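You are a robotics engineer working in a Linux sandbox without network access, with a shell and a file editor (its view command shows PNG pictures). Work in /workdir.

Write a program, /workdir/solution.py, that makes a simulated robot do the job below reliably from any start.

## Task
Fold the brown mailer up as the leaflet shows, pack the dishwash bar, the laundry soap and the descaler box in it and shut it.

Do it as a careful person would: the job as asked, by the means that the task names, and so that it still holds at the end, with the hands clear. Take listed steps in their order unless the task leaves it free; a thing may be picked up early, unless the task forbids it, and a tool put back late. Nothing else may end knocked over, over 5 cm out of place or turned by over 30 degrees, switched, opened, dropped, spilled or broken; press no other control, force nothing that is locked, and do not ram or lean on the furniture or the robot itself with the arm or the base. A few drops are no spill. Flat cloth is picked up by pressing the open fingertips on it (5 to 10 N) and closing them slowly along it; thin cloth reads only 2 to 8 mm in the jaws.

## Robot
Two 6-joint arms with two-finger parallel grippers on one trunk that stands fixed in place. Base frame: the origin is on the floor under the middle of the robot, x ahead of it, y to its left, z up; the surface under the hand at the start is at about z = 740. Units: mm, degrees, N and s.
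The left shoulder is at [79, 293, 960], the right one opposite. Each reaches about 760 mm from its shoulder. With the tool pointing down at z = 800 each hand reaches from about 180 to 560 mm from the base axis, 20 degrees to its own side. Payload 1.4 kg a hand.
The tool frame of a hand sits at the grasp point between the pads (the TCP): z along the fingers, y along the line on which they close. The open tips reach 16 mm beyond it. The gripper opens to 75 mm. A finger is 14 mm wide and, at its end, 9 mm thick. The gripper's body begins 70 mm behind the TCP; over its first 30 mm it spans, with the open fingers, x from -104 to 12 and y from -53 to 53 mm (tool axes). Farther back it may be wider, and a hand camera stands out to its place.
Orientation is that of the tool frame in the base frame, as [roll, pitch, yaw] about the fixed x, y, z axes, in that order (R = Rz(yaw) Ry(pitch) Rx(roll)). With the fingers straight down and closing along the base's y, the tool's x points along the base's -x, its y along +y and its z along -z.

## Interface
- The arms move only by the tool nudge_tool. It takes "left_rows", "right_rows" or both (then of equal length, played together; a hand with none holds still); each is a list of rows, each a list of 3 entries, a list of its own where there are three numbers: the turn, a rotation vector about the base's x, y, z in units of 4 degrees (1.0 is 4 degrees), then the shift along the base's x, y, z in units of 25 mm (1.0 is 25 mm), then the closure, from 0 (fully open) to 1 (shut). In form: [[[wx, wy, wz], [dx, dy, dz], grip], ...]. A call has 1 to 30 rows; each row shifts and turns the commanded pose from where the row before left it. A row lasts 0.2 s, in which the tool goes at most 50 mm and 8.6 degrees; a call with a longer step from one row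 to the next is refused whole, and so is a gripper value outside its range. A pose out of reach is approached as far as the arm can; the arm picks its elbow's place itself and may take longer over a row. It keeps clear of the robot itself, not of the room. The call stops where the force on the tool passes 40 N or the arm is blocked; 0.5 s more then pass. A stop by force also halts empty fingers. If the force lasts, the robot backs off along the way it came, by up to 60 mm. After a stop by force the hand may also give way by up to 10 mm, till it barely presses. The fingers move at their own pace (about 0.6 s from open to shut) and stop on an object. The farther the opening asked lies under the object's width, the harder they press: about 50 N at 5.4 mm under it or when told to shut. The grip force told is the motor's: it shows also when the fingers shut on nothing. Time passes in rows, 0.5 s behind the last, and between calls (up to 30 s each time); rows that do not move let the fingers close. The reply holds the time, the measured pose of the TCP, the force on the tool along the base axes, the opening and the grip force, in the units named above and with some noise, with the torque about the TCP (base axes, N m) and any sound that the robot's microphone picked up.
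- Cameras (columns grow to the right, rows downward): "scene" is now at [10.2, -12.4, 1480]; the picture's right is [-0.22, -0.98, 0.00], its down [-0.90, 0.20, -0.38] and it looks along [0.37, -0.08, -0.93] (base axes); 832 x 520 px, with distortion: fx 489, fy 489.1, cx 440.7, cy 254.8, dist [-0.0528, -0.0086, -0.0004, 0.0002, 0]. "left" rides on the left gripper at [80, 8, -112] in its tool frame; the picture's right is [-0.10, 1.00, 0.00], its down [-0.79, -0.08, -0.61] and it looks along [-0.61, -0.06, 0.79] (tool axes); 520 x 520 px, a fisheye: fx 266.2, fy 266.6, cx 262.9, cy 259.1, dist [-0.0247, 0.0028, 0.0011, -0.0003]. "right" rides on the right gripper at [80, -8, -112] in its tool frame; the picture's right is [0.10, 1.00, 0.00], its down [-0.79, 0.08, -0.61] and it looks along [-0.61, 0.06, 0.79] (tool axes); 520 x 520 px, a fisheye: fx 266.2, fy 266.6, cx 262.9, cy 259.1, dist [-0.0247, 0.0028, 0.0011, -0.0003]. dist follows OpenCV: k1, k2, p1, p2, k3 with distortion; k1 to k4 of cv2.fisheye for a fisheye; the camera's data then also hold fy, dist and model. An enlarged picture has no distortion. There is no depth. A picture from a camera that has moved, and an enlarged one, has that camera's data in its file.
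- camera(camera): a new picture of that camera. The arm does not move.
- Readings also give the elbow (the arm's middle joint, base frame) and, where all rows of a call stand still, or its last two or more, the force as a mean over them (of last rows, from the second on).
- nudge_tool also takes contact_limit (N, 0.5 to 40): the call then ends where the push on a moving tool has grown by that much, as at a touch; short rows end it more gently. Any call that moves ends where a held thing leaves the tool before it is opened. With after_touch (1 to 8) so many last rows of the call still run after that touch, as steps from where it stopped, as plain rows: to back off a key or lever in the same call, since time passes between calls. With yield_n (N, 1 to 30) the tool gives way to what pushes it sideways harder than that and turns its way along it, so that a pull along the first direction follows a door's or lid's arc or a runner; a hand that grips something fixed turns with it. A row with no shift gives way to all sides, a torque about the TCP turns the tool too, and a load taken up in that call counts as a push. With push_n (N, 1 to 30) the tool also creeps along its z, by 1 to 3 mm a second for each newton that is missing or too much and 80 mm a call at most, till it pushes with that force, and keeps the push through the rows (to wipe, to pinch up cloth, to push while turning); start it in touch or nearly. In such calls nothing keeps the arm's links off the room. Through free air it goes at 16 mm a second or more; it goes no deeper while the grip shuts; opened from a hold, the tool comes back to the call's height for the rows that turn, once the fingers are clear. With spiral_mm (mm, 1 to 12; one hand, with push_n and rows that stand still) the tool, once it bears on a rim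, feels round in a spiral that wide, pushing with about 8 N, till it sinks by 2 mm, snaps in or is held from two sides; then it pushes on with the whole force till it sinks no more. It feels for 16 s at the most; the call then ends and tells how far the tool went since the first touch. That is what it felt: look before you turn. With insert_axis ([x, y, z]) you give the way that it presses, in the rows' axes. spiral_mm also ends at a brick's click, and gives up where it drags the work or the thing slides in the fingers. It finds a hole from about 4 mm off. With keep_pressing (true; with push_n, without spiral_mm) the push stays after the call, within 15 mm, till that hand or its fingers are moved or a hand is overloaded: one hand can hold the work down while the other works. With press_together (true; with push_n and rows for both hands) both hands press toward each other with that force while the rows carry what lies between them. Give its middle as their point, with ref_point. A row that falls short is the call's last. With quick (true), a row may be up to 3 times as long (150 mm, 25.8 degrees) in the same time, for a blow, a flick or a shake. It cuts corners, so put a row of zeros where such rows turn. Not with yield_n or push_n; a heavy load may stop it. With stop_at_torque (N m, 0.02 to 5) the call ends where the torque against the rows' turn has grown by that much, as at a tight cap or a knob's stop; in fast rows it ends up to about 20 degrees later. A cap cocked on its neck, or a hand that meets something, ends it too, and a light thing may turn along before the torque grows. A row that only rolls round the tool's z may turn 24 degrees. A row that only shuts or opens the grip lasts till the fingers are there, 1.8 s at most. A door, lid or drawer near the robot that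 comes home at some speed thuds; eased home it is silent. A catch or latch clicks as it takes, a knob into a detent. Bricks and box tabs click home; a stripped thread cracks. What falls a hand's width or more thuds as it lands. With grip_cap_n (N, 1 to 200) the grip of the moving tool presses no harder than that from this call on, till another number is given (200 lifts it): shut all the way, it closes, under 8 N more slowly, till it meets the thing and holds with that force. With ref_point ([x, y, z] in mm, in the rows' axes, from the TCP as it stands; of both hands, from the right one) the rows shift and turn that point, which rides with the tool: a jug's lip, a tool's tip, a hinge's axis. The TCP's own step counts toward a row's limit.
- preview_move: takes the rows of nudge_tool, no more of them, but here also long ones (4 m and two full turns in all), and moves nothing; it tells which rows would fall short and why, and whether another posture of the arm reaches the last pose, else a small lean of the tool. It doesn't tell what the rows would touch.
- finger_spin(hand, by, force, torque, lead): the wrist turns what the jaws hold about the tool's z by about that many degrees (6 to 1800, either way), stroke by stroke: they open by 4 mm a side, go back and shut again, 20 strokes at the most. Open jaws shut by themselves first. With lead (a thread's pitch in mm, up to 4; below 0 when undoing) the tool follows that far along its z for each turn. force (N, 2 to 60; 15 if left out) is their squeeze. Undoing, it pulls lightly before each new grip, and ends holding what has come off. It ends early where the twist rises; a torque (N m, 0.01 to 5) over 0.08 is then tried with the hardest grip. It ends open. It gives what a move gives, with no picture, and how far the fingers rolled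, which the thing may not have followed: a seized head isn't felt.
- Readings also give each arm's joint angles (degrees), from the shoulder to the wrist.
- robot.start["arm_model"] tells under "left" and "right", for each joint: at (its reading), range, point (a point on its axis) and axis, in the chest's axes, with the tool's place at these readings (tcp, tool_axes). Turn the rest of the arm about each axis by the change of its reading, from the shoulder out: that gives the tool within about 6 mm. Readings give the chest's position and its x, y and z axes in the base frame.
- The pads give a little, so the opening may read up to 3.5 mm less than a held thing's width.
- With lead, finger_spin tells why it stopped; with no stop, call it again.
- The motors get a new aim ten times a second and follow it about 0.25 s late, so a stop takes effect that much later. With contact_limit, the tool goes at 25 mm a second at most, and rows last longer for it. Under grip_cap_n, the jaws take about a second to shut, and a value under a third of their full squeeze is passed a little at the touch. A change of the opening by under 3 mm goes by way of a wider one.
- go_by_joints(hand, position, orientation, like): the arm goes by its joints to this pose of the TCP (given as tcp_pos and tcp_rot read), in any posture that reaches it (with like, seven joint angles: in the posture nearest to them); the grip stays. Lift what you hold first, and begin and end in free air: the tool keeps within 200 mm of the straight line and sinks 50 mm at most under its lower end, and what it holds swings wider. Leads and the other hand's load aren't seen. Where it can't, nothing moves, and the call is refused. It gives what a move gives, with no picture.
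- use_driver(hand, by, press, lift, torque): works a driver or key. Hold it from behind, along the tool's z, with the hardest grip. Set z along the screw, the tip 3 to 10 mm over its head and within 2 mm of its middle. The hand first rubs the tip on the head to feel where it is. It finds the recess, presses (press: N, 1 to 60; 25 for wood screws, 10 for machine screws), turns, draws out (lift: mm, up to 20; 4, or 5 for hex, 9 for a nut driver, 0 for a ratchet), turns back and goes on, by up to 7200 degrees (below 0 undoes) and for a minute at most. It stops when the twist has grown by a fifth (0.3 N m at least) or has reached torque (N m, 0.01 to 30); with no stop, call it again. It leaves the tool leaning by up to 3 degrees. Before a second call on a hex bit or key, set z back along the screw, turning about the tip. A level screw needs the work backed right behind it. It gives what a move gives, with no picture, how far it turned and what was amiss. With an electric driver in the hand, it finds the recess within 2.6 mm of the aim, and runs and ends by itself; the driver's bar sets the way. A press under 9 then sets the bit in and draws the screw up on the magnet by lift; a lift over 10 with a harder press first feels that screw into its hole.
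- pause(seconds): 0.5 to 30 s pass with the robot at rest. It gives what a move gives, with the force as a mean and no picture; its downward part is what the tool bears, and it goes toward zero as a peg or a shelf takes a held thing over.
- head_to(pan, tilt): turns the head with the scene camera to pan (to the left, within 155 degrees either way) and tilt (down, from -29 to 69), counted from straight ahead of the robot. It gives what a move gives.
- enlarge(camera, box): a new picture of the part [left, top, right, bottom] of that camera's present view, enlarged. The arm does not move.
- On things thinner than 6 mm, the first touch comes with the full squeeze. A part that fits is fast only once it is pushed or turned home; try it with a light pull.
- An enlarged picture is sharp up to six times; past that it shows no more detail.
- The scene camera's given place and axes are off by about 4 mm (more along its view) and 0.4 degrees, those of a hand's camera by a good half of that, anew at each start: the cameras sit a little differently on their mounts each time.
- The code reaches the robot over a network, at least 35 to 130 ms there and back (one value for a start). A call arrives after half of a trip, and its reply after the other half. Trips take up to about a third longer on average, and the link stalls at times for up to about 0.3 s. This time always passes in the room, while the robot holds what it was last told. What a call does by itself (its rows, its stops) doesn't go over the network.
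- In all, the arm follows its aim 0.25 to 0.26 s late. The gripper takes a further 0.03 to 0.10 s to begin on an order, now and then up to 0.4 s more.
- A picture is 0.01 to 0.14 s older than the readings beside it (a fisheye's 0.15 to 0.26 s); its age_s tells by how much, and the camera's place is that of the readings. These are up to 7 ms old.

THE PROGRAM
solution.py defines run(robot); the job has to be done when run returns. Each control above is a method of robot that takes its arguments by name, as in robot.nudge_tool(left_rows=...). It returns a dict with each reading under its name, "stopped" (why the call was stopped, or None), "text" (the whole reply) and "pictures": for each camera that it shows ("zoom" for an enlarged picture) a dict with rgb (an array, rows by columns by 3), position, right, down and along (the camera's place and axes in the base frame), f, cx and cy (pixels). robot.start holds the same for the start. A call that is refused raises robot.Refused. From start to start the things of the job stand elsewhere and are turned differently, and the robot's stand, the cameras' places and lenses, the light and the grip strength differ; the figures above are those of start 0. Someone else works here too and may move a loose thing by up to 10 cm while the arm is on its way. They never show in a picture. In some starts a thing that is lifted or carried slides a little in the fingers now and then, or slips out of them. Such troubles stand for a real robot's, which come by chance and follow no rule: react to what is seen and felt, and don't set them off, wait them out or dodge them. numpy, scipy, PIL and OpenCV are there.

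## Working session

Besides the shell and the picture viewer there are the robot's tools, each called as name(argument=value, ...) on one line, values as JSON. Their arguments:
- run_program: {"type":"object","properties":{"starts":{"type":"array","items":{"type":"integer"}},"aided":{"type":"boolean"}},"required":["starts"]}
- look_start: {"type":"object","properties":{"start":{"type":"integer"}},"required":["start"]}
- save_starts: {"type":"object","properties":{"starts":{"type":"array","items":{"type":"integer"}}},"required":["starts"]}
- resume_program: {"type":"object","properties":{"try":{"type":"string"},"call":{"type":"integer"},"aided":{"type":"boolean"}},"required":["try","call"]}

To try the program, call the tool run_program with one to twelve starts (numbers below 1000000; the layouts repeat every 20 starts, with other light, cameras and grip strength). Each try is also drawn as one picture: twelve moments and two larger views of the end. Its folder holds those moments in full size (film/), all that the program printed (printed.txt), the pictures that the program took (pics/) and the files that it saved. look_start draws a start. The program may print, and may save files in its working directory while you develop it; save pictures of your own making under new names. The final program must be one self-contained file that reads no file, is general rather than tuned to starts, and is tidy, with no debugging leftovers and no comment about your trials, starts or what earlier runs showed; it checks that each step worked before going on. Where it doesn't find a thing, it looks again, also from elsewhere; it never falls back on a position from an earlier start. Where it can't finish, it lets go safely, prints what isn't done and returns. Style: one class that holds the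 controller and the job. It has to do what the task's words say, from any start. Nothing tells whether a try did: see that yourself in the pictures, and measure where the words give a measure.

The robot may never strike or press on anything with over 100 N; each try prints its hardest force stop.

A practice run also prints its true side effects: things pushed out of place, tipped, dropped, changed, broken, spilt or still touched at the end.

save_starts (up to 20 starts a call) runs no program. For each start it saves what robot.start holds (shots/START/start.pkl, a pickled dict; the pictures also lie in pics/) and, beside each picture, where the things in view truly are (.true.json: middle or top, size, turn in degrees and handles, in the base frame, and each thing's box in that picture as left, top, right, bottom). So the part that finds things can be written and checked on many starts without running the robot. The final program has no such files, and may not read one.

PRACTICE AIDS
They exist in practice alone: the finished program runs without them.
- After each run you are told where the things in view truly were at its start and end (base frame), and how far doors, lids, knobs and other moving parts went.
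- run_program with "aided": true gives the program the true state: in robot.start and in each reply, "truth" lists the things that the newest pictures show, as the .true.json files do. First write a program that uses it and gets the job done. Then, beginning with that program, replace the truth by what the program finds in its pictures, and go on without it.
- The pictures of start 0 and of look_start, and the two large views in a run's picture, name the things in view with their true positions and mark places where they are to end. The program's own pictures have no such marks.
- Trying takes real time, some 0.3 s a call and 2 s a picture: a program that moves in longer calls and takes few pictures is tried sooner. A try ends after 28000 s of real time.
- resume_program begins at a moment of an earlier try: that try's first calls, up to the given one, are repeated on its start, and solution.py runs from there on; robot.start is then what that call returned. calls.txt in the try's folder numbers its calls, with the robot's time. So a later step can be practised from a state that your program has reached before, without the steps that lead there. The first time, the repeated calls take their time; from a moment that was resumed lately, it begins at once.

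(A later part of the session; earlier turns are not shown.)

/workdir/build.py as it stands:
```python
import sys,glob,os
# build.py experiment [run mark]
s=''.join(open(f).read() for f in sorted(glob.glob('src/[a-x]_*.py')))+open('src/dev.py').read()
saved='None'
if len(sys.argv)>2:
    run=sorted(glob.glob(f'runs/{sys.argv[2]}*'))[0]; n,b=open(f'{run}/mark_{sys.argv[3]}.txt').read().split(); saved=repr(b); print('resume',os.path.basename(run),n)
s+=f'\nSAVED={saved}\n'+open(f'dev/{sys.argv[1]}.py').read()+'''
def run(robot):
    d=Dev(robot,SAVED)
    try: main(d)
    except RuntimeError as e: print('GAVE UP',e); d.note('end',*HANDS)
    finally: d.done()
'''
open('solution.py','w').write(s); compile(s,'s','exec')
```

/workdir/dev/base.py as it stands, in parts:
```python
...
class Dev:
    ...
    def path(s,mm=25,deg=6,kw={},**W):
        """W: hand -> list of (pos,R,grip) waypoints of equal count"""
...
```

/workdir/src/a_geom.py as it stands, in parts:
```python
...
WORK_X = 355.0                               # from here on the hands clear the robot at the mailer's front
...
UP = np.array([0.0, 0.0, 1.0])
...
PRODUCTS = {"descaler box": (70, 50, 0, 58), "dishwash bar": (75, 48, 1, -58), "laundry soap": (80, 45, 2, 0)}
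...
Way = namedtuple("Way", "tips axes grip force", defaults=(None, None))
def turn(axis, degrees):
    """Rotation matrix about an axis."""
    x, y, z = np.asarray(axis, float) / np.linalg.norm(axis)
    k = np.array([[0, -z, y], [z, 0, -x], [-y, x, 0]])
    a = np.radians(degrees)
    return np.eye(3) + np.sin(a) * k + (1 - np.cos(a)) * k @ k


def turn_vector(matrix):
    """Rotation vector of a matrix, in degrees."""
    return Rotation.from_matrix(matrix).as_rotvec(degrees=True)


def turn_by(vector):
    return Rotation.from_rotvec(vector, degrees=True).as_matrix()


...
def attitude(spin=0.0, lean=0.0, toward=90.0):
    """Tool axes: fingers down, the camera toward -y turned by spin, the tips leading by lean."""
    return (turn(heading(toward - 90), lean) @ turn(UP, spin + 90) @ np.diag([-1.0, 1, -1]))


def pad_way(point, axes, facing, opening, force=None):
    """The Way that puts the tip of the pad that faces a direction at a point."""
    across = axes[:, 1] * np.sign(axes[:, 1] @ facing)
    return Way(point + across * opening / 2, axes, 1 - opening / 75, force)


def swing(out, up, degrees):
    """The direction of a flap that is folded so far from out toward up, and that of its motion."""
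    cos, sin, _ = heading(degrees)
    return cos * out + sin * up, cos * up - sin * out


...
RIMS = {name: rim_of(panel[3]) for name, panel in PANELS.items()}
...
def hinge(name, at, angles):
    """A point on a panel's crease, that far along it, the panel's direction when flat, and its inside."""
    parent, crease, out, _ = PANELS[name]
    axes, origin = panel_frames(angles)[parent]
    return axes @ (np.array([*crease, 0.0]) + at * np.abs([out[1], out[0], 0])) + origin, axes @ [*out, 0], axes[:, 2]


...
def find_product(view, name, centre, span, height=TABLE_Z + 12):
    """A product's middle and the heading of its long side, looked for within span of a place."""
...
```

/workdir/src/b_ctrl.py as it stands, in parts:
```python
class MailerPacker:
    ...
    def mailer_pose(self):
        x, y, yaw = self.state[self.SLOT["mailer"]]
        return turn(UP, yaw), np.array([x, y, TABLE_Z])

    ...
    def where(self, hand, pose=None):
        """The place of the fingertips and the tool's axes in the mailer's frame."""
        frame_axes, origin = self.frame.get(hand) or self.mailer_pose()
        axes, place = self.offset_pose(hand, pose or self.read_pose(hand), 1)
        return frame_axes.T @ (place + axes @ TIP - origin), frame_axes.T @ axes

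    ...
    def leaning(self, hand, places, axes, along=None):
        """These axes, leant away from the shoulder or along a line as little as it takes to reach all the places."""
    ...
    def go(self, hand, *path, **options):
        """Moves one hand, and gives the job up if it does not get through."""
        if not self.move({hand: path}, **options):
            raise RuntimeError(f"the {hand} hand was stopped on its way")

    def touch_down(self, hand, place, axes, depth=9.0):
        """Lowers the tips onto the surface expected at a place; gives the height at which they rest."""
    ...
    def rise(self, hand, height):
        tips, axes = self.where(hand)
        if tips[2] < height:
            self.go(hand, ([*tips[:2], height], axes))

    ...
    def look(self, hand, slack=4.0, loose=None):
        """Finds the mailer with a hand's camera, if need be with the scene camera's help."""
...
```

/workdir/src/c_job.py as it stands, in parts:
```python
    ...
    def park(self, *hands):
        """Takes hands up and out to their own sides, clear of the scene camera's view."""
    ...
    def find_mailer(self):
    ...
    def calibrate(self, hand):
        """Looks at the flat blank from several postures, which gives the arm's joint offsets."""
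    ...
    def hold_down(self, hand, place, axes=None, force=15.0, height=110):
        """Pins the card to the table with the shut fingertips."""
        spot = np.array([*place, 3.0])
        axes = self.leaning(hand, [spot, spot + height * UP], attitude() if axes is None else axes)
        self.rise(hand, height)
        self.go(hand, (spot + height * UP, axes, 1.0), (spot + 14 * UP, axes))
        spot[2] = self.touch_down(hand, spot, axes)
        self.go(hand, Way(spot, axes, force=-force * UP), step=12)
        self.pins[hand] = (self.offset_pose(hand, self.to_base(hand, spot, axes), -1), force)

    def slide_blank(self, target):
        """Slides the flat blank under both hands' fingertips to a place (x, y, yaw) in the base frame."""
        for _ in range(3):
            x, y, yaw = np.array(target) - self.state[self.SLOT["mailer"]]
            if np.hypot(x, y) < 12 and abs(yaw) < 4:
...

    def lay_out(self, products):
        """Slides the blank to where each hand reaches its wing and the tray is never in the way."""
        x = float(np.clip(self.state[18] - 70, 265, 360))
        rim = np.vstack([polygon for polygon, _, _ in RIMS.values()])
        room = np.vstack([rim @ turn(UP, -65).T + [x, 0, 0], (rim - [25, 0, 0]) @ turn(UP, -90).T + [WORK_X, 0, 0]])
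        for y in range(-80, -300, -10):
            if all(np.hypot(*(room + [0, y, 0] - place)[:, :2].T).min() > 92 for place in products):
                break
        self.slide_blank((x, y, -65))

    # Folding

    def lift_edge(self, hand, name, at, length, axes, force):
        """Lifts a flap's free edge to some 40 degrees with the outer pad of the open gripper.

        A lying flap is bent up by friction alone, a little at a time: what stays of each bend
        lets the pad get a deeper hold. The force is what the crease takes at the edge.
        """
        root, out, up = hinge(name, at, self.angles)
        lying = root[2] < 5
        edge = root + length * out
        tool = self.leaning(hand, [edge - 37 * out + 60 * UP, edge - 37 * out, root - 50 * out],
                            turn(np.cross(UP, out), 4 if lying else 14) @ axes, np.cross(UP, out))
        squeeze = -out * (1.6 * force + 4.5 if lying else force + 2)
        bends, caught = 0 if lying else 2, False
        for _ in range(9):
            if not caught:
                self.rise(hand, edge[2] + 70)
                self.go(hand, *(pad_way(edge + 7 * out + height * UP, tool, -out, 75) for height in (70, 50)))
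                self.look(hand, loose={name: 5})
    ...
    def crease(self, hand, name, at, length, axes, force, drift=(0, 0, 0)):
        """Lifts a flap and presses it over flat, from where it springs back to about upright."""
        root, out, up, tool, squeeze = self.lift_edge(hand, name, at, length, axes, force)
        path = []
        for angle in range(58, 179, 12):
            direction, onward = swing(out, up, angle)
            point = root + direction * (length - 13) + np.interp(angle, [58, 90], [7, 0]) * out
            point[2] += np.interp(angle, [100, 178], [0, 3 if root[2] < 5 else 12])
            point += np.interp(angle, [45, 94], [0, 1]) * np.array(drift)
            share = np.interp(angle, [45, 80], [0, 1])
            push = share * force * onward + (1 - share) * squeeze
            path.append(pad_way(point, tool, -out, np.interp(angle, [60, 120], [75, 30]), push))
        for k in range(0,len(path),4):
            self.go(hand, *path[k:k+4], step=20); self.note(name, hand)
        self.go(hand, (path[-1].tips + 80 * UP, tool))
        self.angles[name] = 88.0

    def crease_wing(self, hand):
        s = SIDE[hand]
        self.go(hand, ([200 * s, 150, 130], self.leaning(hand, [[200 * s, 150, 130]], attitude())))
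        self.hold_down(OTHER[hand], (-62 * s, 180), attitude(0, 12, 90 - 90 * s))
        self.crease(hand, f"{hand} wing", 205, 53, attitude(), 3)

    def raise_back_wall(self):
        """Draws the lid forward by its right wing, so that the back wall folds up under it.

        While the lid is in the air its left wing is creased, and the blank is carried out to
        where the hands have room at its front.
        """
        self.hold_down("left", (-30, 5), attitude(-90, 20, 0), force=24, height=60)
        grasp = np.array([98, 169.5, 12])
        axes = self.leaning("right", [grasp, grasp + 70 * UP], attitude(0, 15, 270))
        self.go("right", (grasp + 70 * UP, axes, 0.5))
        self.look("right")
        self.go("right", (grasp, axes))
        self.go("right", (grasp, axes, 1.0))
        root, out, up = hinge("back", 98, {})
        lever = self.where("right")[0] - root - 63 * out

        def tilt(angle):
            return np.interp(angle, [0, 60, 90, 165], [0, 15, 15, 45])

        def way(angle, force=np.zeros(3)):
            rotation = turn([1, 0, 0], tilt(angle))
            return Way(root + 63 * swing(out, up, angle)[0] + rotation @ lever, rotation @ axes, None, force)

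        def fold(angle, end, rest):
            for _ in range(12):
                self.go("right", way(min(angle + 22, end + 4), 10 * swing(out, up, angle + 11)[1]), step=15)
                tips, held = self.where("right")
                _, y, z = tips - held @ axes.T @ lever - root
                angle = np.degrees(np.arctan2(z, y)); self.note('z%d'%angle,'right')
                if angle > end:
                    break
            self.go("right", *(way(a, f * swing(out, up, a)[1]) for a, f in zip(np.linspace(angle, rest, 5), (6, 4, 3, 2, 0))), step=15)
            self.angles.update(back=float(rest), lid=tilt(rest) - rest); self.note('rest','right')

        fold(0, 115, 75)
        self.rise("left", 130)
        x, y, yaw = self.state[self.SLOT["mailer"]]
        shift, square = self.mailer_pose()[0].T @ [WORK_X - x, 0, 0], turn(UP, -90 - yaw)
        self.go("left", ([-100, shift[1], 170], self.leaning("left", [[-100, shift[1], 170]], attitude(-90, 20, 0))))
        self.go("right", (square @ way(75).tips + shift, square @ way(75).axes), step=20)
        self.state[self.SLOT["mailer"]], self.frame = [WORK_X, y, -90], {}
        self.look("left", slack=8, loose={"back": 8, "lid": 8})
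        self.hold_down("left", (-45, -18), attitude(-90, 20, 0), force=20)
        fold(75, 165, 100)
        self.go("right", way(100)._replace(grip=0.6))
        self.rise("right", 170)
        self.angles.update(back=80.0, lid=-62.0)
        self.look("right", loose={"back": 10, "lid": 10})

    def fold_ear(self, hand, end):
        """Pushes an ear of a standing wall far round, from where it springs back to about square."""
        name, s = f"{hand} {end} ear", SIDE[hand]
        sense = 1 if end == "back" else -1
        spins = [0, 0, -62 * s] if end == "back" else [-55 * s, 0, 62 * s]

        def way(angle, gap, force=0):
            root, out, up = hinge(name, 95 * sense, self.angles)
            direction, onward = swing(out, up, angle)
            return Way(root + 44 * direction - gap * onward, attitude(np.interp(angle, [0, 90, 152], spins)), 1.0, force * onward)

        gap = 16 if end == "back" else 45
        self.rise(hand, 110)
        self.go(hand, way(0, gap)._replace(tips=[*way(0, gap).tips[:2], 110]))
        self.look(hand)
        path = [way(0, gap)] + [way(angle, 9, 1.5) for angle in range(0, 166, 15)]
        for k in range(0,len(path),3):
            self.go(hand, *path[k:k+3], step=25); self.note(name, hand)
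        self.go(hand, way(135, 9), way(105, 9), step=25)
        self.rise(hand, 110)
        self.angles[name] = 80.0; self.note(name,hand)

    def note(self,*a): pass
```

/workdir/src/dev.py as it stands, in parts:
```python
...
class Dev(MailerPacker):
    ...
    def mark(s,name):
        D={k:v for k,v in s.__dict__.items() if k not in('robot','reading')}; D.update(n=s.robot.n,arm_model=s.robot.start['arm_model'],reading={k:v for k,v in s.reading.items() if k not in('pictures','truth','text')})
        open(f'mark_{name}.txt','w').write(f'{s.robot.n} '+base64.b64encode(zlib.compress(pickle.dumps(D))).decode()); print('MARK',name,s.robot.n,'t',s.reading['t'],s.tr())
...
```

run_program(starts=[14,19], aided=true)

```text
start 14: the program ran to its end; ended at 119 s after 77 calls; force stops 0; side effects: parcel lid is still touched; parcel left dust is still touched; picture: runs/035_start14/film.png
truly, at the start (base frame, mm): brown mailer middle [324.0, -141.0, 741.0], turned -85.0 degrees; dishwash bar middle [511.0, 231.0, 752.0], turned 101.0 degrees; brown mailer inside top [328.0, -141.0, 743.0], turned -85.0 degrees; laundry soap middle [428.0, 210.0, 752.0], turned 104.0 degrees; descaler box middle [346.0, 190.0, 752.0], turned 107.0 degrees; brown mailer left outer wall middle [312.0, -2.0, 741.0], turned to 0.0 degrees (shut 90.0, open 0.0); brown mailer back wall middle [422.0, -132.0, 741.0], turned to -0.0 degrees (shut 90.0, open 0.0); brown mailer front wall middle [227.0, -150.0, 741.0], turned to 0.0 degrees (shut 90.0, open 0.0); brown mailer left wall top middle [309.0, 33.0, 741.0], turned to 0.0 degrees (shut 90.0, open 0.0); brown mailer left back ear middle [409.0, 2.0, 741.0], turned to 0.0 degrees (shut 90.0, open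 0.0); brown mailer left front ear middle [216.0, -15.0, 741.0], turned to -0.0 degrees (shut 90.0, open 0.0); bath cleaner card middle [246.0, 574.0, 778.0], turned -90.0 degrees; shelf divider middle [310.0, 397.0, 775.0], turned 0.0 degrees; brown mailer left inner wall middle [306.0, 67.0, 741.0], turned to 0.0 degrees (shut 90.0, open 0.0); shelf divider middle [360.0, 397.0, 775.0], turned 0.0 degrees; brown mailer right outer wall middle [336.0, -280.0, 741.0], turned to 0.0 degrees (shut 90.0, open 0.0)
truly, at the end (base frame, mm): brown mailer middle [290.0, -191.0, 742.0], turned -72.0 degrees; dishwash bar middle [511.0, 231.0, 752.0], turned 101.0 degrees; brown mailer inside top [293.0, -190.0, 743.0], turned -72.0 degrees; laundry soap middle [428.0, 210.0, 752.0], turned 104.0 degrees; descaler box middle [346.0, 190.0, 752.0], turned 107.0 degrees; brown mailer left lid wing middle [444.0, -29.0, 762.0], turned to 62.8 degrees (shut 90.0, open 0.0); brown mailer lid middle [475.0, -132.0, 741.0], turned to 0.0 degrees (shut 90.0, open 0.0); brown mailer right lid wing middle [506.0, -224.0, 765.0], turned to 89.2 degrees (shut 90.0, open 0.0); brown mailer back wall middle [383.0, -161.0, 741.0], turned to -0.0 degrees (shut 90.0, open 0.0); brown mailer tuck flap middle [563.0, -104.0, 742.0], turned to 0.2 degrees (shut 90.0, open 0.0); brown mailer left back ear middle [341.0, -33.0, 742.0], turned to 0.2 degrees (shut 90.0, open 0.0); brown mailer right back ear middle [423.0, -290.0, 742.0], turned to 0.1 degrees (shut 90.0, open 0.0); brown mailer right outer wall middle [332.0, -324.0, 742.0], turned to 0.0 degrees (shut 90.0, open 0.0); brown mailer left outer wall middle [247.0, -57.0, 742.0], turned to 0.1 degrees (shut 90.0, open 0.0); brown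 mailer left wall top middle [237.0, -24.0, 742.0], turned to 0.0 degrees (shut 90.0, open 0.0); brown mailer right wall top middle [343.0, -357.0, 742.0], turned to -0.0 degrees (shut 90.0, open 0.0)
truly, parts that move: brown mailer left outer wall turns from 90 (shut) to 0 (open) degrees: 0 at the start, 0 to 0.1 on the way, 0.1 at the end; brown mailer back wall turns from 90 (shut) to 0 (open) degrees: -0 at the start, -0 to -0 on the way, -0 at the end; brown mailer front wall turns from 90 (shut) to 0 (open) degrees: 0 at the start, 0 to 0 on the way, 0 at the end; brown mailer left wall top turns from 90 (shut) to 0 (open) degrees: 0 at the start, 0 to 0 on the way, 0 at the end; brown mailer left back ear turns from 90 (shut) to 0 (open) degrees: 0 at the start, 0 to 0.2 on the way, 0.2 at the end; brown mailer left front ear turns from 90 (shut) to 0 (open) degrees: -0 at the start, -0 to -0 on the way, -0 at the end; brown mailer left inner wall turns from 90 (shut) to 0 (open) degrees: 0 at the start, 0 to 0 on the way, 0 at the end; brown mailer right outer wall turns from 90 (shut) to 0 (open) degrees: 0 at the start, 0 to 0 on the way, 0 at the end
uch right [119.6 205.    2.6] -1.5 lean 4 Fz 8.6
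46 lift r:[106.  206.2  18.5] lag[27.  5. -5.] F[10.  5. -1.] w74.8 [[278.0, -175.0, 742.0] -67.0  rlw=16]
47 rel r:[117.6 205.7  21.6] lag[-2.  1.  1.] F[-2. -4.  0.] w74.4 [[278.0, -175.0, 742.0] -67.0  ]
48 lift r:[104.1 204.9  23.7] lag[27.  4. -5.] F[ 8. -1. -1.] w75.2 [[278.0, -175.0, 742.0] -67.0  rlw=22]
49 rel r:[119.9 204.4  25.4] lag[ 0. -1.  0.] F[-1. -4.  1.] w74.4 [[278.0, -175.0, 742.0] -67.0  rlw=4]
50 lift r:[102.8 203.9  24. ] lag[26.  3. -4.] F[ 8. -0.  0.] w75.1 [[278.0, -175.0, 742.0] -67.0  rlw=27]
51 right wing r:[ 69.9 204.3  39.9] lag[10. -0. -1.] F[ 2. -1.  1.] w50.0 [[278.0, -175.0, 742.0] -67.0  rlw=91]
52 right wing r:[ 50.  204.9  26.3] lag[ 5. -1.  2.] F[ 1. -0.  2.] w29.6 [[278.0, -175.0, 742.0] -67.0  rlw=142]
53 right wing r:[ 42.9 205.    7.2] lag[ 1. -1.  5.] F[ 1.  4. 10.] w29.4 [[278.0, -175.0, 742.0] -67.0  rlw=172]
MARK rw 54 t 83.9 [[278.0, -175.0, 742.0] -67.0  rlw=92]
  touch right [ 62. 180.   3.] 4.3 lean 12 Fz 10.3
  look 62 left 127 0.99 chg [ 2.   1.7 -2.9  0.2  0.3 -0.1] M [ 274.1 -177.5  -67.3] rw=86 lw=1
  touch left [-119.6  205.     2.6] 0.3 lean 4 Fz 9.0
65 lift l:[-68.1 216.1  27.1] lag[-0.  2. -3.] F[ 0.  1. -0.] w74.8 [[285.0, -184.0, 742.0] -69.0  rlw=90]
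66 rel l:[-108.   207.2   50.1] lag[ 1.  2. -2.] F[-2. -2. -1.] w74.8 [[287.0, -187.0, 742.0] -69.0  rlw=89]
  look 69 left 116 0.97 chg [ 17.  -18.8  -2.3   0.2   0.2  -2.5] M [ 281.1 -187.7  -70. ] rw=87 lw=1
  touch left [-119.6  205.     2.6] 0.5 lean 4 Fz 7.1
72 lift l:[-97.6 212.1  22.4] lag[-29.  -1.  -8.] F[-7. -0. -1.] w74.8 [[289.0, -189.0, 742.0] -71.0  rlw=89 llw=16]
73 rel l:[-119.1  206.    21.2] lag[ 1.  1. -1.] F[ 4.  3. -1.] w74.8 [[289.0, -189.0, 742.0] -71.0  rlw=89]
74 lift l:[-94.9 209.2  28.5] lag[-29.  -4.  -7.] F[-10.  -4.   1.] w74.8 [[289.0, -188.0, 742.0] -72.0  rlw=89 llw=24]
75 rel l:[-118.5  207.1   26. ] lag[ 1.  2. -1.] F[ 2.  3. -1.] w74.8 [[289.0, -188.0, 742.0] -72.0  rlw=89 llw=6]
76 lift l:[-91.6 209.1  30.2] lag[-26.  -4.  -5.] F[-6.  1.  0.] w74.8 [[289.0, -188.0, 742.0] -72.0  rlw=89 llw=31]
   SHORT 77 left hand out of reach, approached as far as the arm can: row 4 (row 4: the arm can't take that pose from this posture; short by 7.0 mm and 0.0 degrees)
GAVE UP the left hand was stopped on its way
77 end l:[-78.4 207.5  42.1] lag[0. 0. 0.] F[0. 4. 1.] w49.9 r:[ 42.4 179.3   1.8] lag[-1. -4.  5.] F[-0. -2.  8.] w0.0 [[290.0, -191.0, 742.0] -72.0  rlw=89 llw=63]

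start 19: the program ran to its end; ended at 134 s after 89 calls; force stops 0; side effects: parcel is still touched; parcel right dust is still touched; picture: runs/035_start19/film.png
truly, at the start (base frame, mm): brown mailer middle [432.0, -200.0, 741.0], turned -97.0 degrees; dishwash bar middle [481.0, 129.0, 752.0], turned -93.0 degrees; brown mailer inside top [436.0, -201.0, 743.0], turned -97.0 degrees; laundry soap middle [566.0, 129.0, 752.0], turned -90.0 degrees; descaler box middle [651.0, 130.0, 752.0], turned -86.0 degrees; brown mailer front wall middle [335.0, -188.0, 741.0], turned to 0.0 degrees (shut 90.0, open 0.0); bath cleaner card middle [346.0, 474.0, 778.0], turned -90.0 degrees; brown mailer right front ear middle [320.0, -322.0, 741.0], turned to -0.0 degrees (shut 90.0, open 0.0); brown mailer left front ear middle [353.0, -54.0, 741.0], turned to -0.0 degrees (shut 90.0, open 0.0); brown mailer right outer wall middle [415.0, -339.0, 741.0], turned to 0.0 degrees (shut 90.0, open 0.0); floor wash card middle [346.0, 586.0, 778.0], turned -90.0 degrees; brown mailer left outer wall middle [450.0, -61.0, 741.0], turned to 0.0 degrees (shut 90.0, open 0.0); brown mailer right wall top middle [411.0, -374.0, 741.0], turned to 0.0 degrees (shut 90.0, open 0.0); brown mailer back wall middle [530.0, -212.0, 741.0], turned to -0.0 degrees (shut 90.0, open 0.0); shelf divider middle [410.0, 297.0, 775.0], turned 0.0 degrees; brown mailer left wall top middle [454.0, -27.0, 741.0], turned to 0.0 degrees (shut 90.0, open 0.0)
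truly, at the end (base frame, mm): brown mailer middle [363.0, -203.0, 741.0], turned -78.0 degrees; dishwash bar middle [481.0, 129.0, 752.0], turned -93.0 degrees; brown mailer inside top [367.0, -202.0, 743.0], turned -78.0 degrees; laundry soap middle [566.0, 129.0, 752.0], turned -90.0 degrees; descaler box middle [651.0, 130.0, 752.0], turned -86.0 degrees; brown mailer right lid wing middle [511.0, -267.0, 848.0], turned to 95.3 degrees (shut 90.0, open 0.0); brown mailer back wall middle [432.0, -188.0, 773.0], turned to 81.8 degrees (shut 90.0, open 0.0); brown mailer right back ear middle [461.0, -319.0, 771.0], turned to 0.1 degrees (shut 90.0, open 0.0); brown mailer lid middle [497.0, -173.0, 825.0], turned to -63.0 degrees (shut 90.0, open 0.0); brown mailer front wall middle [267.0, -224.0, 742.0], turned to 0.0 degrees (shut 90.0, open 0.0); brown mailer left outer wall middle [333.0, -66.0, 742.0], turned to 0.8 degrees (shut 90.0, open 0.0); brown mailer left back ear middle [403.0, -56.0, 771.0], turned to 0.2 degrees (shut 90.0, open 0.0); brown mailer left wall top middle [325.0, -32.0, 742.0], turned to 0.1 degrees (shut 90.0, open 0.0); brown mailer left front ear middle [240.0, -92.0, 742.0], turned to 1.4 degrees (shut 90.0, open 0.0); brown mailer right outer wall middle [393.0, -340.0, 742.0], turned to 0.0 degrees (shut 90.0, open 0.0); brown mailer tuck flap middle [583.0, -155.0, 855.0], turned to 0.1 degrees (shut 90.0, open 0.0)
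truly, parts that move: brown mailer front wall turns from 90 (shut) to 0 (open) degrees: 0 at the start, 0 to 0 on the way, 0 at the end; brown mailer right front ear turns from 90 (shut) to 0 (open) degrees: -0 at the start, -0 to -0 on the way, -0 at the end; brown mailer left front ear turns from 90 (shut) to 0 (open) degrees: -0 at the start, -0 to 1.5 on the way, 1.4 at the end; brown mailer right outer wall turns from 90 (shut) to 0 (open) degrees: 0 at the start, -0.1 to 0.1 on the way, 0 at the end; brown mailer left outer wall turns from 90 (shut) to 0 (open) degrees: 0 at the start, 0 to 2.1 on the way, 0.8 at the end; brown mailer right wall top turns from 90 (shut) to 0 (open) degrees: 0 at the start, 0 to 0 on the way, 0 at the end; brown mailer back wall turns from 90 (shut) to 0 (open) degrees: -0 at the start, -0.1 to 81.8 on the way, 81.8 at the end; brown mailer left wall top turns from 90 (shut) to 0 (open) degrees: 0 at the start, 0 to 0.1 on the way, 0.1 at the end
 -2.  2.] w29.9 [[368.0, -207.0, 742.0] -73.0  rlw=139]
55 right wing r:[ 43.2 202.8   9.5] lag[1. 2. 5.] F[ 0. -2. 10.] w30.0 [[368.0, -207.0, 742.0] -73.0  rlw=172]
MARK rw 56 t 84.6 [[368.0, -207.0, 742.0] -73.0  rlw=91]
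  touch right [ 62. 180.   3.] 1.6 lean 18 Fz 9.4
  look 64 left 112 1.00 chg [-8.4  8.1 -3.1  0.1  0.4  1.7] M [ 375.4 -197.3  -70.6] rw=88 lw=-0
  touch left [-119.6  203.     1.7] 2.8 lean 50 Fz 6.2
67 lift l:[-106.9  202.6   21.1] lag[-38.   1. -17.] F[-8.  1. -2.] w75.0 [[366.0, -204.0, 742.0] -72.0  rlw=88 llw=14]
68 rel l:[-120.1  202.8   20.8] lag[-1. -0. -3.] F[ 0. -1. -1.] w75.0 [[366.0, -204.0, 742.0] -72.0  rlw=88]
69 lift l:[-105.5  203.3   24.8] lag[-39.   1. -18.] F[-9. -0. -1.] w75.0 [[366.0, -203.0, 742.0] -73.0  rlw=88 llw=18]
70 rel l:[-119.9  202.8   24.6] lag[-0. -0. -4.] F[-3. -1.  0.] w75.0 [[366.0, -203.0, 742.0] -73.0  rlw=88 llw=3]
71 lift l:[-103.8  204.1   25.7] lag[-37.   2. -17.] F[-9. -0.  0.] w75.0 [[367.0, -202.0, 742.0] -73.0  rlw=88 llw=22]
72 left wing l:[-65.5 207.9  46.2] lag[-9.  5. -1.] F[-7. -0.  1.] w49.5 [[368.0, -199.0, 742.0] -74.0  rlw=89 llw=96]
73 left wing l:[-48.9 204.2  27.9] lag[-4.  4.  1.] F[-4. -1.  2.] w29.9 [[368.0, -199.0, 742.0] -74.0  rlw=89 llw=146]
74 left wing l:[-41.9 208.9  11. ] lag[ 3.  9. 10.] F[-5. -1.  8.] w29.9 [[368.0, -199.0, 742.0] -74.0  rlw=89 llw=172]
MARK lw 75 t 115.3 [[368.0, -199.0, 742.0] -74.0  rlw=89 llw=91]
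  touch left [-30.   5.   3.] 0.4 lean 20 Fz 6.4
  look 82 right 148 0.95 chg [ 2.9 -2.2 -0.5  0.   0.1 -2.1] M [ 378.9 -193.7  -72.4] rw=89 lw=89
85 z19 r:[ 96.6 163.9  34.6] lag[-3.  2. -9.] F[ 2.  7. -9.] w2.2 [[368.0, -200.0, 742.0] -74.0  bw=17 l=-12 rlw=95 llw=89?]
86 z39 r:[ 98.6 150.7  54.7] lag[-0. 15. -6.] F[  1.   5. -10.] w1.9 [[366.0, -201.0, 745.0] -76.0 2 lfe=2 low=2 bw=30 l=-19 rlw=94 llw=89?]
87 z63 r:[100.5 128.   70.2] lag[ 3. 22. -0.] F[ 3.  9. -8.] w1.9 [[365.0, -203.0, 742.0] -77.0  lfe=1 low=1 bw=53 l=-38 rlw=95 llw=89?]
88 z93 r:[101.4  98.7  78.4] lag[ 6. 35.  5.] F[ 3. 10. -4.] w1.9 [[363.0, -203.0, 741.0] -78.0  lfe=1 bw=77 l=-62 rlw=96 llw=89?]
   SHORT 89 right hand out of reach, approached as far as the arm can: row 2 (row 2: the arm would meet the other arm; short by 9.0 mm and 2.0 degrees)
GAVE UP the right hand was stopped on its way
89 end l:[-30.6   0.1  -2.4] lag[ 31. -16.  19.] F[ 1. -6. 22.] w0.0 r:[102.4  91.9  80.3] lag[0. 0. 0.] F[2. 9. 1.] w1.9 [[363.0, -203.0, 741.0] -78.0  lfe=1 bw=82 l=-63 rlw=95 llw=89?]
```

```bash
cd /workdir; python3 - <<'E'
s=open('src/c_job.py').read()
def rep(a,b):
    global s
    assert a in s,a
    s=s.replace(a,b)
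rep('''        spot[2] = self.touch_down(hand, spot, axes)
        self.go(hand, Way(spot, axes, force=-force * UP), step=12)
''','''        spot[2] = self.touch_down(hand, spot, axes)
        for _ in range(3):
            self.go(hand, Way(spot, axes, force=-force * UP), step=12)
            sunk = spot[2] - self.where(hand)[0][2]
            if sunk < 1.2:
                break
            spot[2] -= sunk
''')
old=s[s.index('    def lay_out('):s.index('    # Folding')]
rep(old,'''    def clear_of_tray(self, x, yaw, room=0.0):
        """The place at this x and yaw, as near the middle as may be, that leaves the blank room on its left."""
        rim = (np.vstack([polygon for polygon, _, _ in RIMS.values()]) - [room, 0, 0]) @ turn(UP, yaw).T
        for y in range(-80, -300, -5):
            if all(np.hypot(*(rim + [x, y, 0] - place)[:, :2].T).min() > 88 for place, _ in self.products.values()):
                break
        return x, y, yaw

''')
rep('''        path = []
        for angle in range(58, 179, 12):''','''        path = []
        leant = turn_vector(self.leaning(hand, [root - 60 * out + drift, root - 60 * out + drift + 80 * UP], tool) @ tool.T)
        for angle in range(58, 179, 12):''')
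rep('''            path.append(pad_way(point, tool, -out, np.interp(angle, [60, 120], [75, 30]), push))''',
'''            axes = turn_by(leant * np.interp(angle, [45, 120], [0, 1])) @ tool
            path.append(pad_way(point, axes, -out, np.interp(angle, [60, 120], [75, 30]), push))''')
rep('''self.go(hand, (path[-1].tips + 80 * UP, tool))''','''self.go(hand, (path[-1].tips + 80 * UP, axes))''')
rep('''[edge - 37 * out + 60 * UP, edge - 37 * out, root - 50 * out],''','''[edge - 30 * out + 70 * UP, edge - 65 * out + 30 * UP],''')
old=s[s.index('    def raise_back_wall('):s.index('    def fold_ear(')]
rep(old,'''    def raise_back_wall(self):
        """Draws the lid forward by its right wing, so that the back wall folds up under it.

        Halfway, the blank is carried out to where the hands have room at its front.
        """
        self.hold_down("left", (-55, 5), attitude(-90, 20, 0), force=22, height=80)
        grasp = np.array([98, 169.5, 12])
        axes = self.leaning("right", [grasp, grasp + 70 * UP], attitude(0, 15, 270), np.array([0, 1, 0]))
        self.go("right", (grasp + 70 * UP, axes, 0.5))
        self.look("right")
        self.go("right", (grasp, axes))
        self.go("right", (grasp, axes, 1.0))
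        root, out, up = hinge("back", 98, {})
        lever = self.where("right")[0] - root - 63 * out

        def tilt(angle):
            return np.interp(angle, [0, 30, 100, 165], [0, 28, 32, 50])

        def way(angle, force=0.0):
            rotation, (direction, onward) = turn([1, 0, 0], tilt(angle)), swing(out, up, angle)
            push = force * (onward * np.interp(angle, [20, 50], [0.5, 1]) - direction * np.interp(angle, [30, 70], [0.3, 1.2]))
            return Way(root + 63 * direction + rotation @ lever, rotation @ axes, None, push)

        def fold(angle, end, rest):
            for _ in range(12):
                self.go("right", way(min(angle + 22, end + 4), 9), step=15)
                tips, held = self.where("right")
                _, y, z = tips - held @ axes.T @ lever - root
                angle = np.degrees(np.arctan2(z, y)); self.note('z%d'%angle,'right')
                if angle > end:
                    break
            self.go("right", *map(way, np.linspace(angle, rest, 5), (6, 4, 3, 2, 0)), step=15)
            self.angles.update(back=float(rest), lid=tilt(rest) - rest); self.note('rest','right')

        fold(0, 115, 75)
        self.rise("left", 130)
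        target = self.clear_of_tray(WORK_X, -90, 20)
        x, y, yaw = target - self.state[self.SLOT["mailer"]]
        shift, square = self.mailer_pose()[0].T @ [x, y, 0], turn(UP, yaw)
        aside = square @ [-90, 0, 170] + shift
        self.go("left", (aside, self.leaning("left", [aside], square @ attitude(-90, 20, 0))))
        self.go("right", (square @ way(75).tips + shift, square @ way(75).axes), step=20)
        self.state[self.SLOT["mailer"]], self.frame = target, {}
        self.look("left", slack=8, loose={"back": 8, "lid": 8})
        self.hold_down("left", (-55, -18), attitude(-90, 20, 0), force=20)
        fold(75, 165, 100)
        self.go("right", way(100)._replace(grip=0.6))
        self.rise("right", 170)
        self.angles.update(back=80.0, lid=-55.0)
        self.look("right", loose={"back": 10, "lid": 10})

''')
open('src/c_job.py','w').write(s)
E
cat > dev/x1.py <<'E'
def main(d):
    view=d.find_mailer()
    d.products={n:find_product(view,n,(450,180),330) for n in PRODUCTS}
    d.calibrate('right'); d.park('right'); d.calibrate('left'); d.mark('cal')
    d.slide_blank(d.clear_of_tray(float(np.clip(d.state[18]-80,255,360)),-65)); d.mark('slid')
    d.crease_wing('right'); d.mark('rw')
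    d.rise('left',110)
    d.crease_wing('left'); d.mark('lw')
    d.rise('right',110)
    d.go('right',([200,150,130],d.leaning('right',[[200,150,130]],attitude())))
    d.raise_back_wall(); d.mark('z')
    d.hold_down('left',(-50,35),attitude(-90,22,0),force=26)
    d.crease('right','front',25,62.3,attitude(-90),4.5,drift=(65,0,0)); d.mark('front0'); d.look('right',loose={'front':12}); d.mark('front')
E
python3 build.py x1
```

```text
(no output)
```

run_program(starts=[14,19], aided=true)

```text
start 14: the program ran to its end; ended at 144 s after 96 calls; force stops 0; side effects: parcel left front ear is still touched; parcel right dust is still touched; picture: runs/036_start14/film.png
truly, at the start (base frame, mm): brown mailer middle [324.0, -141.0, 741.0], turned -85.0 degrees; dishwash bar middle [511.0, 231.0, 752.0], turned 101.0 degrees; brown mailer inside top [328.0, -141.0, 743.0], turned -85.0 degrees; laundry soap middle [428.0, 210.0, 752.0], turned 104.0 degrees; descaler box middle [346.0, 190.0, 752.0], turned 107.0 degrees; brown mailer left outer wall middle [312.0, -2.0, 741.0], turned to 0.0 degrees (shut 90.0, open 0.0); brown mailer back wall middle [422.0, -132.0, 741.0], turned to -0.0 degrees (shut 90.0, open 0.0); brown mailer front wall middle [227.0, -150.0, 741.0], turned to 0.0 degrees (shut 90.0, open 0.0); brown mailer left wall top middle [309.0, 33.0, 741.0], turned to 0.0 degrees (shut 90.0, open 0.0); brown mailer left back ear middle [409.0, 2.0, 741.0], turned to 0.0 degrees (shut 90.0, open 0.0); brown mailer left front ear middle [216.0, -15.0, 741.0], turned to -0.0 degrees (shut 90.0, open 0.0); bath cleaner card middle [246.0, 574.0, 778.0], turned -90.0 degrees; shelf divider middle [310.0, 397.0, 775.0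], turned 0.0 degrees; brown mailer left inner wall middle [306.0, 67.0, 741.0], turned to 0.0 degrees (shut 90.0, open 0.0); shelf divider middle [360.0, 397.0, 775.0], turned 0.0 degrees; brown mailer right outer wall middle [336.0, -280.0, 741.0], turned to 0.0 degrees (shut 90.0, open 0.0)
truly, at the end (base frame, mm): brown mailer middle [243.0, -124.0, 748.0], turned -72.0 degrees; brown mailer inside top [247.0, -123.0, 750.0], turned -72.0 degrees; laundry soap middle [428.0, 210.0, 752.0], turned 104.0 degrees; descaler box middle [346.0, 190.0, 752.0], turned 107.0 degrees; brown mailer right lid wing middle [421.0, -166.0, 855.0], turned to 85.7 degrees (shut 90.0, open 0.0); brown mailer right back ear middle [368.0, -225.0, 779.0], turned to 0.2 degrees (shut 90.0, open 0.0); brown mailer lid middle [401.0, -70.0, 829.0], turned to -13.5 degrees (shut 90.0, open 0.0); brown mailer back wall middle [328.0, -96.0, 774.0], turned to 42.1 degrees (shut 90.0, open 0.0); brown mailer left lid wing middle [361.0, 20.0, 846.0], turned to 88.4 degrees (shut 90.0, open 0.0); brown mailer left back ear middle [286.0, 32.0, 767.0], turned to 0.4 degrees (shut 90.0, open 0.0); brown mailer tuck flap middle [476.0, -44.0, 877.0], turned to 0.2 degrees (shut 90.0, open 0.0); brown mailer right outer wall middle [286.0, -258.0, 755.0], turned to 0.0 degrees (shut 90.0, open 0.0); brown mailer left outer wall middle [201.0, 9.0, 743.0], turned to 1.8 degrees (shut 90.0, open 0.0); brown mailer right wall top middle [297.0, -291.0, 756.0], turned to -0.0 degrees (shut 90.0, open 0.0); brown mailer left wall top middle [190.0, 42.0, 742.0], turned to 0.4 degrees (shut 90.0, open 0.0); brown mailer right inner wall middle [307.0, -323.0, 758.0], turned to -0.0 degrees (shut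 90.0, open 0.0)
truly, parts that move: brown mailer left outer wall turns from 90 (shut) to 0 (open) degrees: 0 at the start, 0 to 1.8 on the way, 1.8 at the end; brown mailer back wall turns from 90 (shut) to 0 (open) degrees: -0 at the start, -0.1 to 71 on the way, 42.1 at the end; brown mailer front wall turns from 90 (shut) to 0 (open) degrees: 0 at the start, 0 to 0.1 on the way, 0 at the end; brown mailer left wall top turns from 90 (shut) to 0 (open) degrees: 0 at the start, 0 to 0.4 on the way, 0.4 at the end; brown mailer left back ear turns from 90 (shut) to 0 (open) degrees: 0 at the start, 0 to 0.4 on the way, 0.4 at the end; brown mailer left front ear turns from 90 (shut) to 0 (open) degrees: -0 at the start, -0 to -0 on the way, 0 at the end; brown mailer left inner wall turns from 90 (shut) to 0 (open) degrees: 0 at the start, 0 to 0 on the way, -0 at the end; brown mailer right outer wall turns from 90 (shut) to 0 (open) degrees: 0 at the start, 0 to 0.1 on the way, 0 at the end
] w49.3 [[266.0, -119.0, 742.0] -68.0  rlw=71 llw=98]
70 left wing l:[-48.1 207.6  27.4] lag[-5.  0.  1.] F[0. 1. 1.] w29.9 [[266.0, -119.0, 742.0] -68.0  rlw=71 llw=148]
71 left wing l:[-42.5 207.4   9.8] lag[1. 1. 6.] F[-3. -2.  8.] w29.9 [[266.0, -119.0, 742.0] -68.0  rlw=71 llw=172]
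MARK lw 72 t 114.5 [[266.0, -119.0, 742.0] -68.0  rlw=71 llw=89]
  touch left [-55.   5.   3.] 5.2 lean 20 Fz 18.0
  look 79 right 173 0.98 chg [-1.5  2.6 -0.9  0.2  0.1  0.3] M [ 262.2 -123.8  -68.2] rw=72 lw=88
82 z21 r:[ 98.1 156.4  47.6] lag[ 1. 19.  1.] F[-0.  5. -4.] w1.8 [[265.0, -120.0, 742.0] -69.0  bw=20 rlw=90 llw=88?]
83 z46 r:[101.4 134.4  69. ] lag[ 5. 39.  6.] F[ 3.  9. -4.] w1.8 [[261.0, -122.0, 743.0] -72.0 1 bw=37 rlw=89 l=-9 llw=88?]
84 z80 r:[104.1 104.4  80.8] lag[ 8. 59.  8.] F[ 4. 10. -3.] w2.2 [[253.0, -120.0, 742.0] -76.0  low=1 bw=54 rlw=90 l=-26 llw=88?]
85 z100 r:[103.5  81.7  90.5] lag[ 7. 57. 16.] F[3. 9. 2.] w2.2 [[249.0, -120.0, 741.0] -77.0  bw=69 rlw=88 l=-34 llw=88?]
86 z103 r:[102.9  75.   93.9] lag[ 7. 57. 24.] F[2. 8. 4.] w2.2 [[249.0, -120.0, 741.0] -77.0  bw=71 rlw=87 l=-29 llw=88?]
87 z103 r:[102.9  74.8  93.8] lag[ 7. 57. 24.] F[2. 8. 6.] w2.2 [[249.0, -120.0, 741.0] -77.0  bw=71 rlw=87 l=-29 llw=88?]
88 z103 r:[102.9  74.8  93.8] lag[ 7. 57. 24.] F[2. 8. 5.] w2.2 [[249.0, -120.0, 741.0] -77.0  bw=71 rlw=87 l=-29 llw=88?]
89 z103 r:[102.9  74.8  93.8] lag[ 7. 57. 24.] F[2. 8. 4.] w2.2 [[249.0, -120.0, 741.0] -78.0  bw=71 rlw=87 l=-29 llw=88?]
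90 z103 r:[102.9  74.7  93.8] lag[ 7. 56. 24.] F[3. 7. 6.] w2.2 [[249.0, -120.0, 741.0] -78.0  bw=71 rlw=87 l=-29 llw=88?]
91 z103 r:[102.9  74.7  93.8] lag[ 7. 56. 24.] F[3. 8. 5.] w2.2 [[249.0, -120.0, 741.0] -78.0  bw=71 rlw=87 l=-29 llw=88?]
92 z103 r:[102.9  74.7  93.8] lag[ 7. 56. 24.] F[2. 8. 6.] w2.2 [[249.0, -120.0, 741.0] -78.0  bw=71 rlw=87 l=-29 llw=88?]
93 z103 r:[102.9  74.7  93.8] lag[ 7. 56. 24.] F[2. 7. 5.] w2.2 [[249.0, -120.0, 741.0] -78.0  bw=71 rlw=87 l=-29 llw=88?]
94 rest r:[ 98.8 111.1  89.5] lag[ 2.  0. -1.] F[ 0. -1. -5.] w2.0 [[253.0, -116.0, 745.0] -75.0 2 low=2 bw=56 rlw=86 l=-25 llw=88?]
   SHORT 96 left hand out of reach, approached as far as the arm can: row 1 (row 1: the arm would meet the other arm; short by 25.0 mm and 5.0 degrees)
GAVE UP the left hand was stopped on its way
96 end l:[-56.4  19.9 137.3] lag[0. 0. 0.] F[-2. -1.  0.] w0.2 r:[ 97.2 112.7  90.4] lag[ 0.  2. -0.] F[ 1.  0. -1.] w2.0 [[243.0, -124.0, 748.0] -72.0 4 low=2 bw=42 rlw=86 l=-14 llw=88]

start 19: the program ran to its end; ended at 162 s after 113 calls; force stops 1, the hardest at 40 N; side effects: parcel is still touched; picture: runs/036_start19/film.png
truly, at the start (base frame, mm): brown mailer middle [432.0, -200.0, 741.0], turned -97.0 degrees; dishwash bar middle [481.0, 129.0, 752.0], turned -93.0 degrees; brown mailer inside top [436.0, -201.0, 743.0], turned -97.0 degrees; laundry soap middle [566.0, 129.0, 752.0], turned -90.0 degrees; descaler box middle [651.0, 130.0, 752.0], turned -86.0 degrees; brown mailer front wall middle [335.0, -188.0, 741.0], turned to 0.0 degrees (shut 90.0, open 0.0); bath cleaner card middle [346.0, 474.0, 778.0], turned -90.0 degrees; brown mailer right front ear middle [320.0, -322.0, 741.0], turned to -0.0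 degrees (shut 90.0, open 0.0); brown mailer left front ear middle [353.0, -54.0, 741.0], turned to -0.0 degrees (shut 90.0, open 0.0); brown mailer right outer wall middle [415.0, -339.0, 741.0], turned to 0.0 degrees (shut 90.0, open 0.0); floor wash card middle [346.0, 586.0, 778.0], turned -90.0 degrees; brown mailer left outer wall middle [450.0, -61.0, 741.0], turned to 0.0 degrees (shut 90.0, open 0.0); brown mailer right wall top middle [411.0, -374.0, 741.0], turned to 0.0 degrees (shut 90.0, open 0.0); brown mailer back wall middle [530.0, -212.0, 741.0], turned to -0.0 degrees (shut 90.0, open 0.0); shelf divider middle [410.0, 297.0, 775.0], turned 0.0 degrees; brown mailer left wall top middle [454.0, -27.0, 741.0], turned to 0.0 degrees (shut 90.0, open 0.0)
truly, at the end (base frame, mm): brown mailer middle [302.0, -202.0, 741.0], turned -99.0 degrees; brown mailer inside top [306.0, -203.0, 743.0], turned -99.0 degrees; laundry soap middle [566.0, 131.0, 752.0], turned -90.0 degrees; descaler box middle [651.0, 130.0, 752.0], turned -87.0 degrees; brown mailer right lid wing middle [465.0, -326.0, 812.0], turned to 87.4 degrees (shut 90.0, open 0.0); brown mailer left outer wall middle [323.0, -64.0, 742.0], turned to 0.7 degrees (shut 90.0, open 0.0); brown mailer right back ear middle [374.0, -350.0, 756.0], turned to 0.1 degrees (shut 90.0, open 0.0); brown mailer back wall middle [395.0, -217.0, 757.0], turned to 28.8 degrees (shut 90.0, open 0.0); brown mailer front wall middle [205.0, -188.0, 741.0], turned to -0.0 degrees (shut 90.0, open 0.0); brown mailer left wall top middle [328.0, -29.0, 742.0], turned to 0.5 degrees (shut 90.0, open 0.0); brown mailer left back ear middle [414.0, -83.0, 756.0], turned to -0.4 degrees (shut 90.0, open 0.0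); brown mailer left front ear middle [227.0, -54.0, 741.0], turned to -0.0 degrees (shut 90.0, open 0.0); brown mailer lid middle [484.0, -230.0, 789.0], turned to -13.5 degrees (shut 90.0, open 0.0); brown mailer left inner wall middle [334.0, 4.0, 743.0], turned to 0.1 degrees (shut 90.0, open 0.0); brown mailer right outer wall middle [281.0, -341.0, 742.0], turned to 0.2 degrees (shut 90.0, open 0.0); brown mailer right wall top middle [276.0, -375.0, 742.0], turned to -0.1 degrees (shut 90.0, open 0.0)
truly, parts that move: brown mailer front wall turns from 90 (shut) to 0 (open) degrees: 0 at the start, 0 to 0 on the way, -0 at the end; brown mailer right front ear turns from 90 (shut) to 0 (open) degrees: -0 at the start, -0 to -0 on the way, -0 at the end; brown mailer left front ear turns from 90 (shut) to 0 (open) degrees: -0 at the start, -0 to -0 on the way, -0 at the end; brown mailer right outer wall turns from 90 (shut) to 0 (open) degrees: 0 at the start, 0 to 0.2 on the way, 0.2 at the end; brown mailer left outer wall turns from 90 (shut) to 0 (open) degrees: 0 at the start, 0 to 3.8 on the way, 0.7 at the end; brown mailer right wall top turns from 90 (shut) to 0 (open) degrees: 0 at the start, -0.1 to 0 on the way, -0.1 at the end; brown mailer back wall turns from 90 (shut) to 0 (open) degrees: -0 at the start, -0.1 to 70.2 on the way, 28.8 at the end; brown mailer left wall top turns from 90 (shut) to 0 (open) degrees: 0 at the start, 0 to 0.5 on the way, 0.5 at the end
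-189.0, 741.0] -80.0  bw=53 l=-25 rlw=89 llw=90?]
89 z118 r:[106.6  63.3  84.5] lag[18. 48. 31.] F[ 4. 11.  1.] w2.5 [[343.0, -188.0, 741.0] -83.0  bw=70 l=-33 rlw=87 llw=90?]
90 rest r:[100.  103.1  81.3] lag[ 2. -8. -7.] F[-0. -4. -4.] w2.0 [[350.0, -184.0, 744.0] -80.0 2 low=2 bw=52 l=-22 rlw=86 llw=90?]
  look 94 left 178 0.62 chg [-19.3  -1.5   4.4  -0.2   0.4   0.3] M [ 337.6 -201.1  -89.5] rw=91 lw=90 b=59 l=-27
  touch left [-55. -18.   3.] 0.7 lean 20 Fz 4.9
100 z113 r:[107.3  72.8  79.8] lag[10. 50. 23.] F[4. 8. 3.] w2.2 [[302.0, -205.0, 741.0] -99.0  bw=67 l=-35 rlw=89 llw=89?]
101 z122 r:[106.7  54.3  86.1] lag[ 9. 47. 39.] F[5. 8. 6.] w2.0 [[299.0, -204.0, 741.0] -100.0  bw=70 l=-22 rlw=86 llw=89?]
102 z123 r:[106.9  51.3  87.4] lag[ 9. 44. 43.] F[2. 8. 8.] w2.0 [[299.0, -204.0, 741.0] -100.0  bw=70 l=-17 rlw=86 llw=89?]
103 z123 r:[106.7  52.   86.9] lag[ 9. 45. 43.] F[2. 6. 9.] w2.0 [[299.0, -204.0, 741.0] -100.0  bw=69 l=-16 rlw=86 llw=89?]
104 z123 r:[106.7  52.   86.9] lag[ 9. 45. 43.] F[2. 4. 8.] w2.0 [[299.0, -204.0, 741.0] -100.0  bw=69 l=-16 rlw=86 llw=89?]
105 z123 r:[106.7  52.   86.9] lag[ 9. 45. 43.] F[2. 6. 8.] w2.0 [[299.0, -204.0, 741.0] -100.0  bw=69 l=-16 rlw=86 llw=89?]
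106 z123 r:[106.7  52.   86.9] lag[ 9. 45. 43.] F[2. 6. 8.] w2.0 [[299.0, -204.0, 741.0] -100.0  bw=69 l=-16 rlw=86 llw=89?]
107 z123 r:[106.7  52.   86.9] lag[ 9. 45. 43.] F[3. 6. 8.] w2.0 [[299.0, -204.0, 741.0] -100.0  bw=69 l=-16 rlw=86 llw=89?]
108 z123 r:[106.7  52.   86.9] lag[ 9. 45. 43.] F[3. 5. 8.] w2.0 [[299.0, -204.0, 741.0] -100.0  bw=69 l=-16 rlw=86 llw=89?]
109 z123 r:[106.7  51.9  86.9] lag[ 9. 45. 43.] F[2. 4. 9.] w2.0 [[299.0, -204.0, 741.0] -100.0  bw=69 l=-16 rlw=86 llw=89?]
110 z123 r:[106.7  51.9  86.9] lag[ 9. 45. 43.] F[2. 6. 8.] w2.0 [[299.0, -204.0, 741.0] -100.0  bw=69 l=-16 rlw=86 llw=89?]
111 z123 r:[106.7  51.9  86.9] lag[ 9. 45. 43.] F[2. 4. 8.] w2.0 [[299.0, -204.0, 741.0] -100.0  bw=69 l=-16 rlw=86 llw=89?]
112 rest r:[103.9  81.6  88.5] lag[ 6. -2. -2.] F[ 3.  4. -8.] w2.0 [[301.0, -203.0, 745.0] -99.0 2 low=2 bw=60 l=-26 rlw=86 llw=89?]
   STOP 113 stopped in row 1 (left hand): the force on the tool passed its limit at 40 N (the readings are from after the stop); the commanded pose is now the measured one
GAVE UP the right hand was stopped on its way
113 end l:[-59.2 -21.9  -1.3] lag[0. 0. 0.] F[-1. -1.  6.] w0.1 r:[103.2  82.7  89.2] lag[0. 0. 0.] F[1. 1. 1.] w30.4 [[302.0, -202.0, 741.0] -99.0  bw=29 l=-14 rlw=87 llw=89?]
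```

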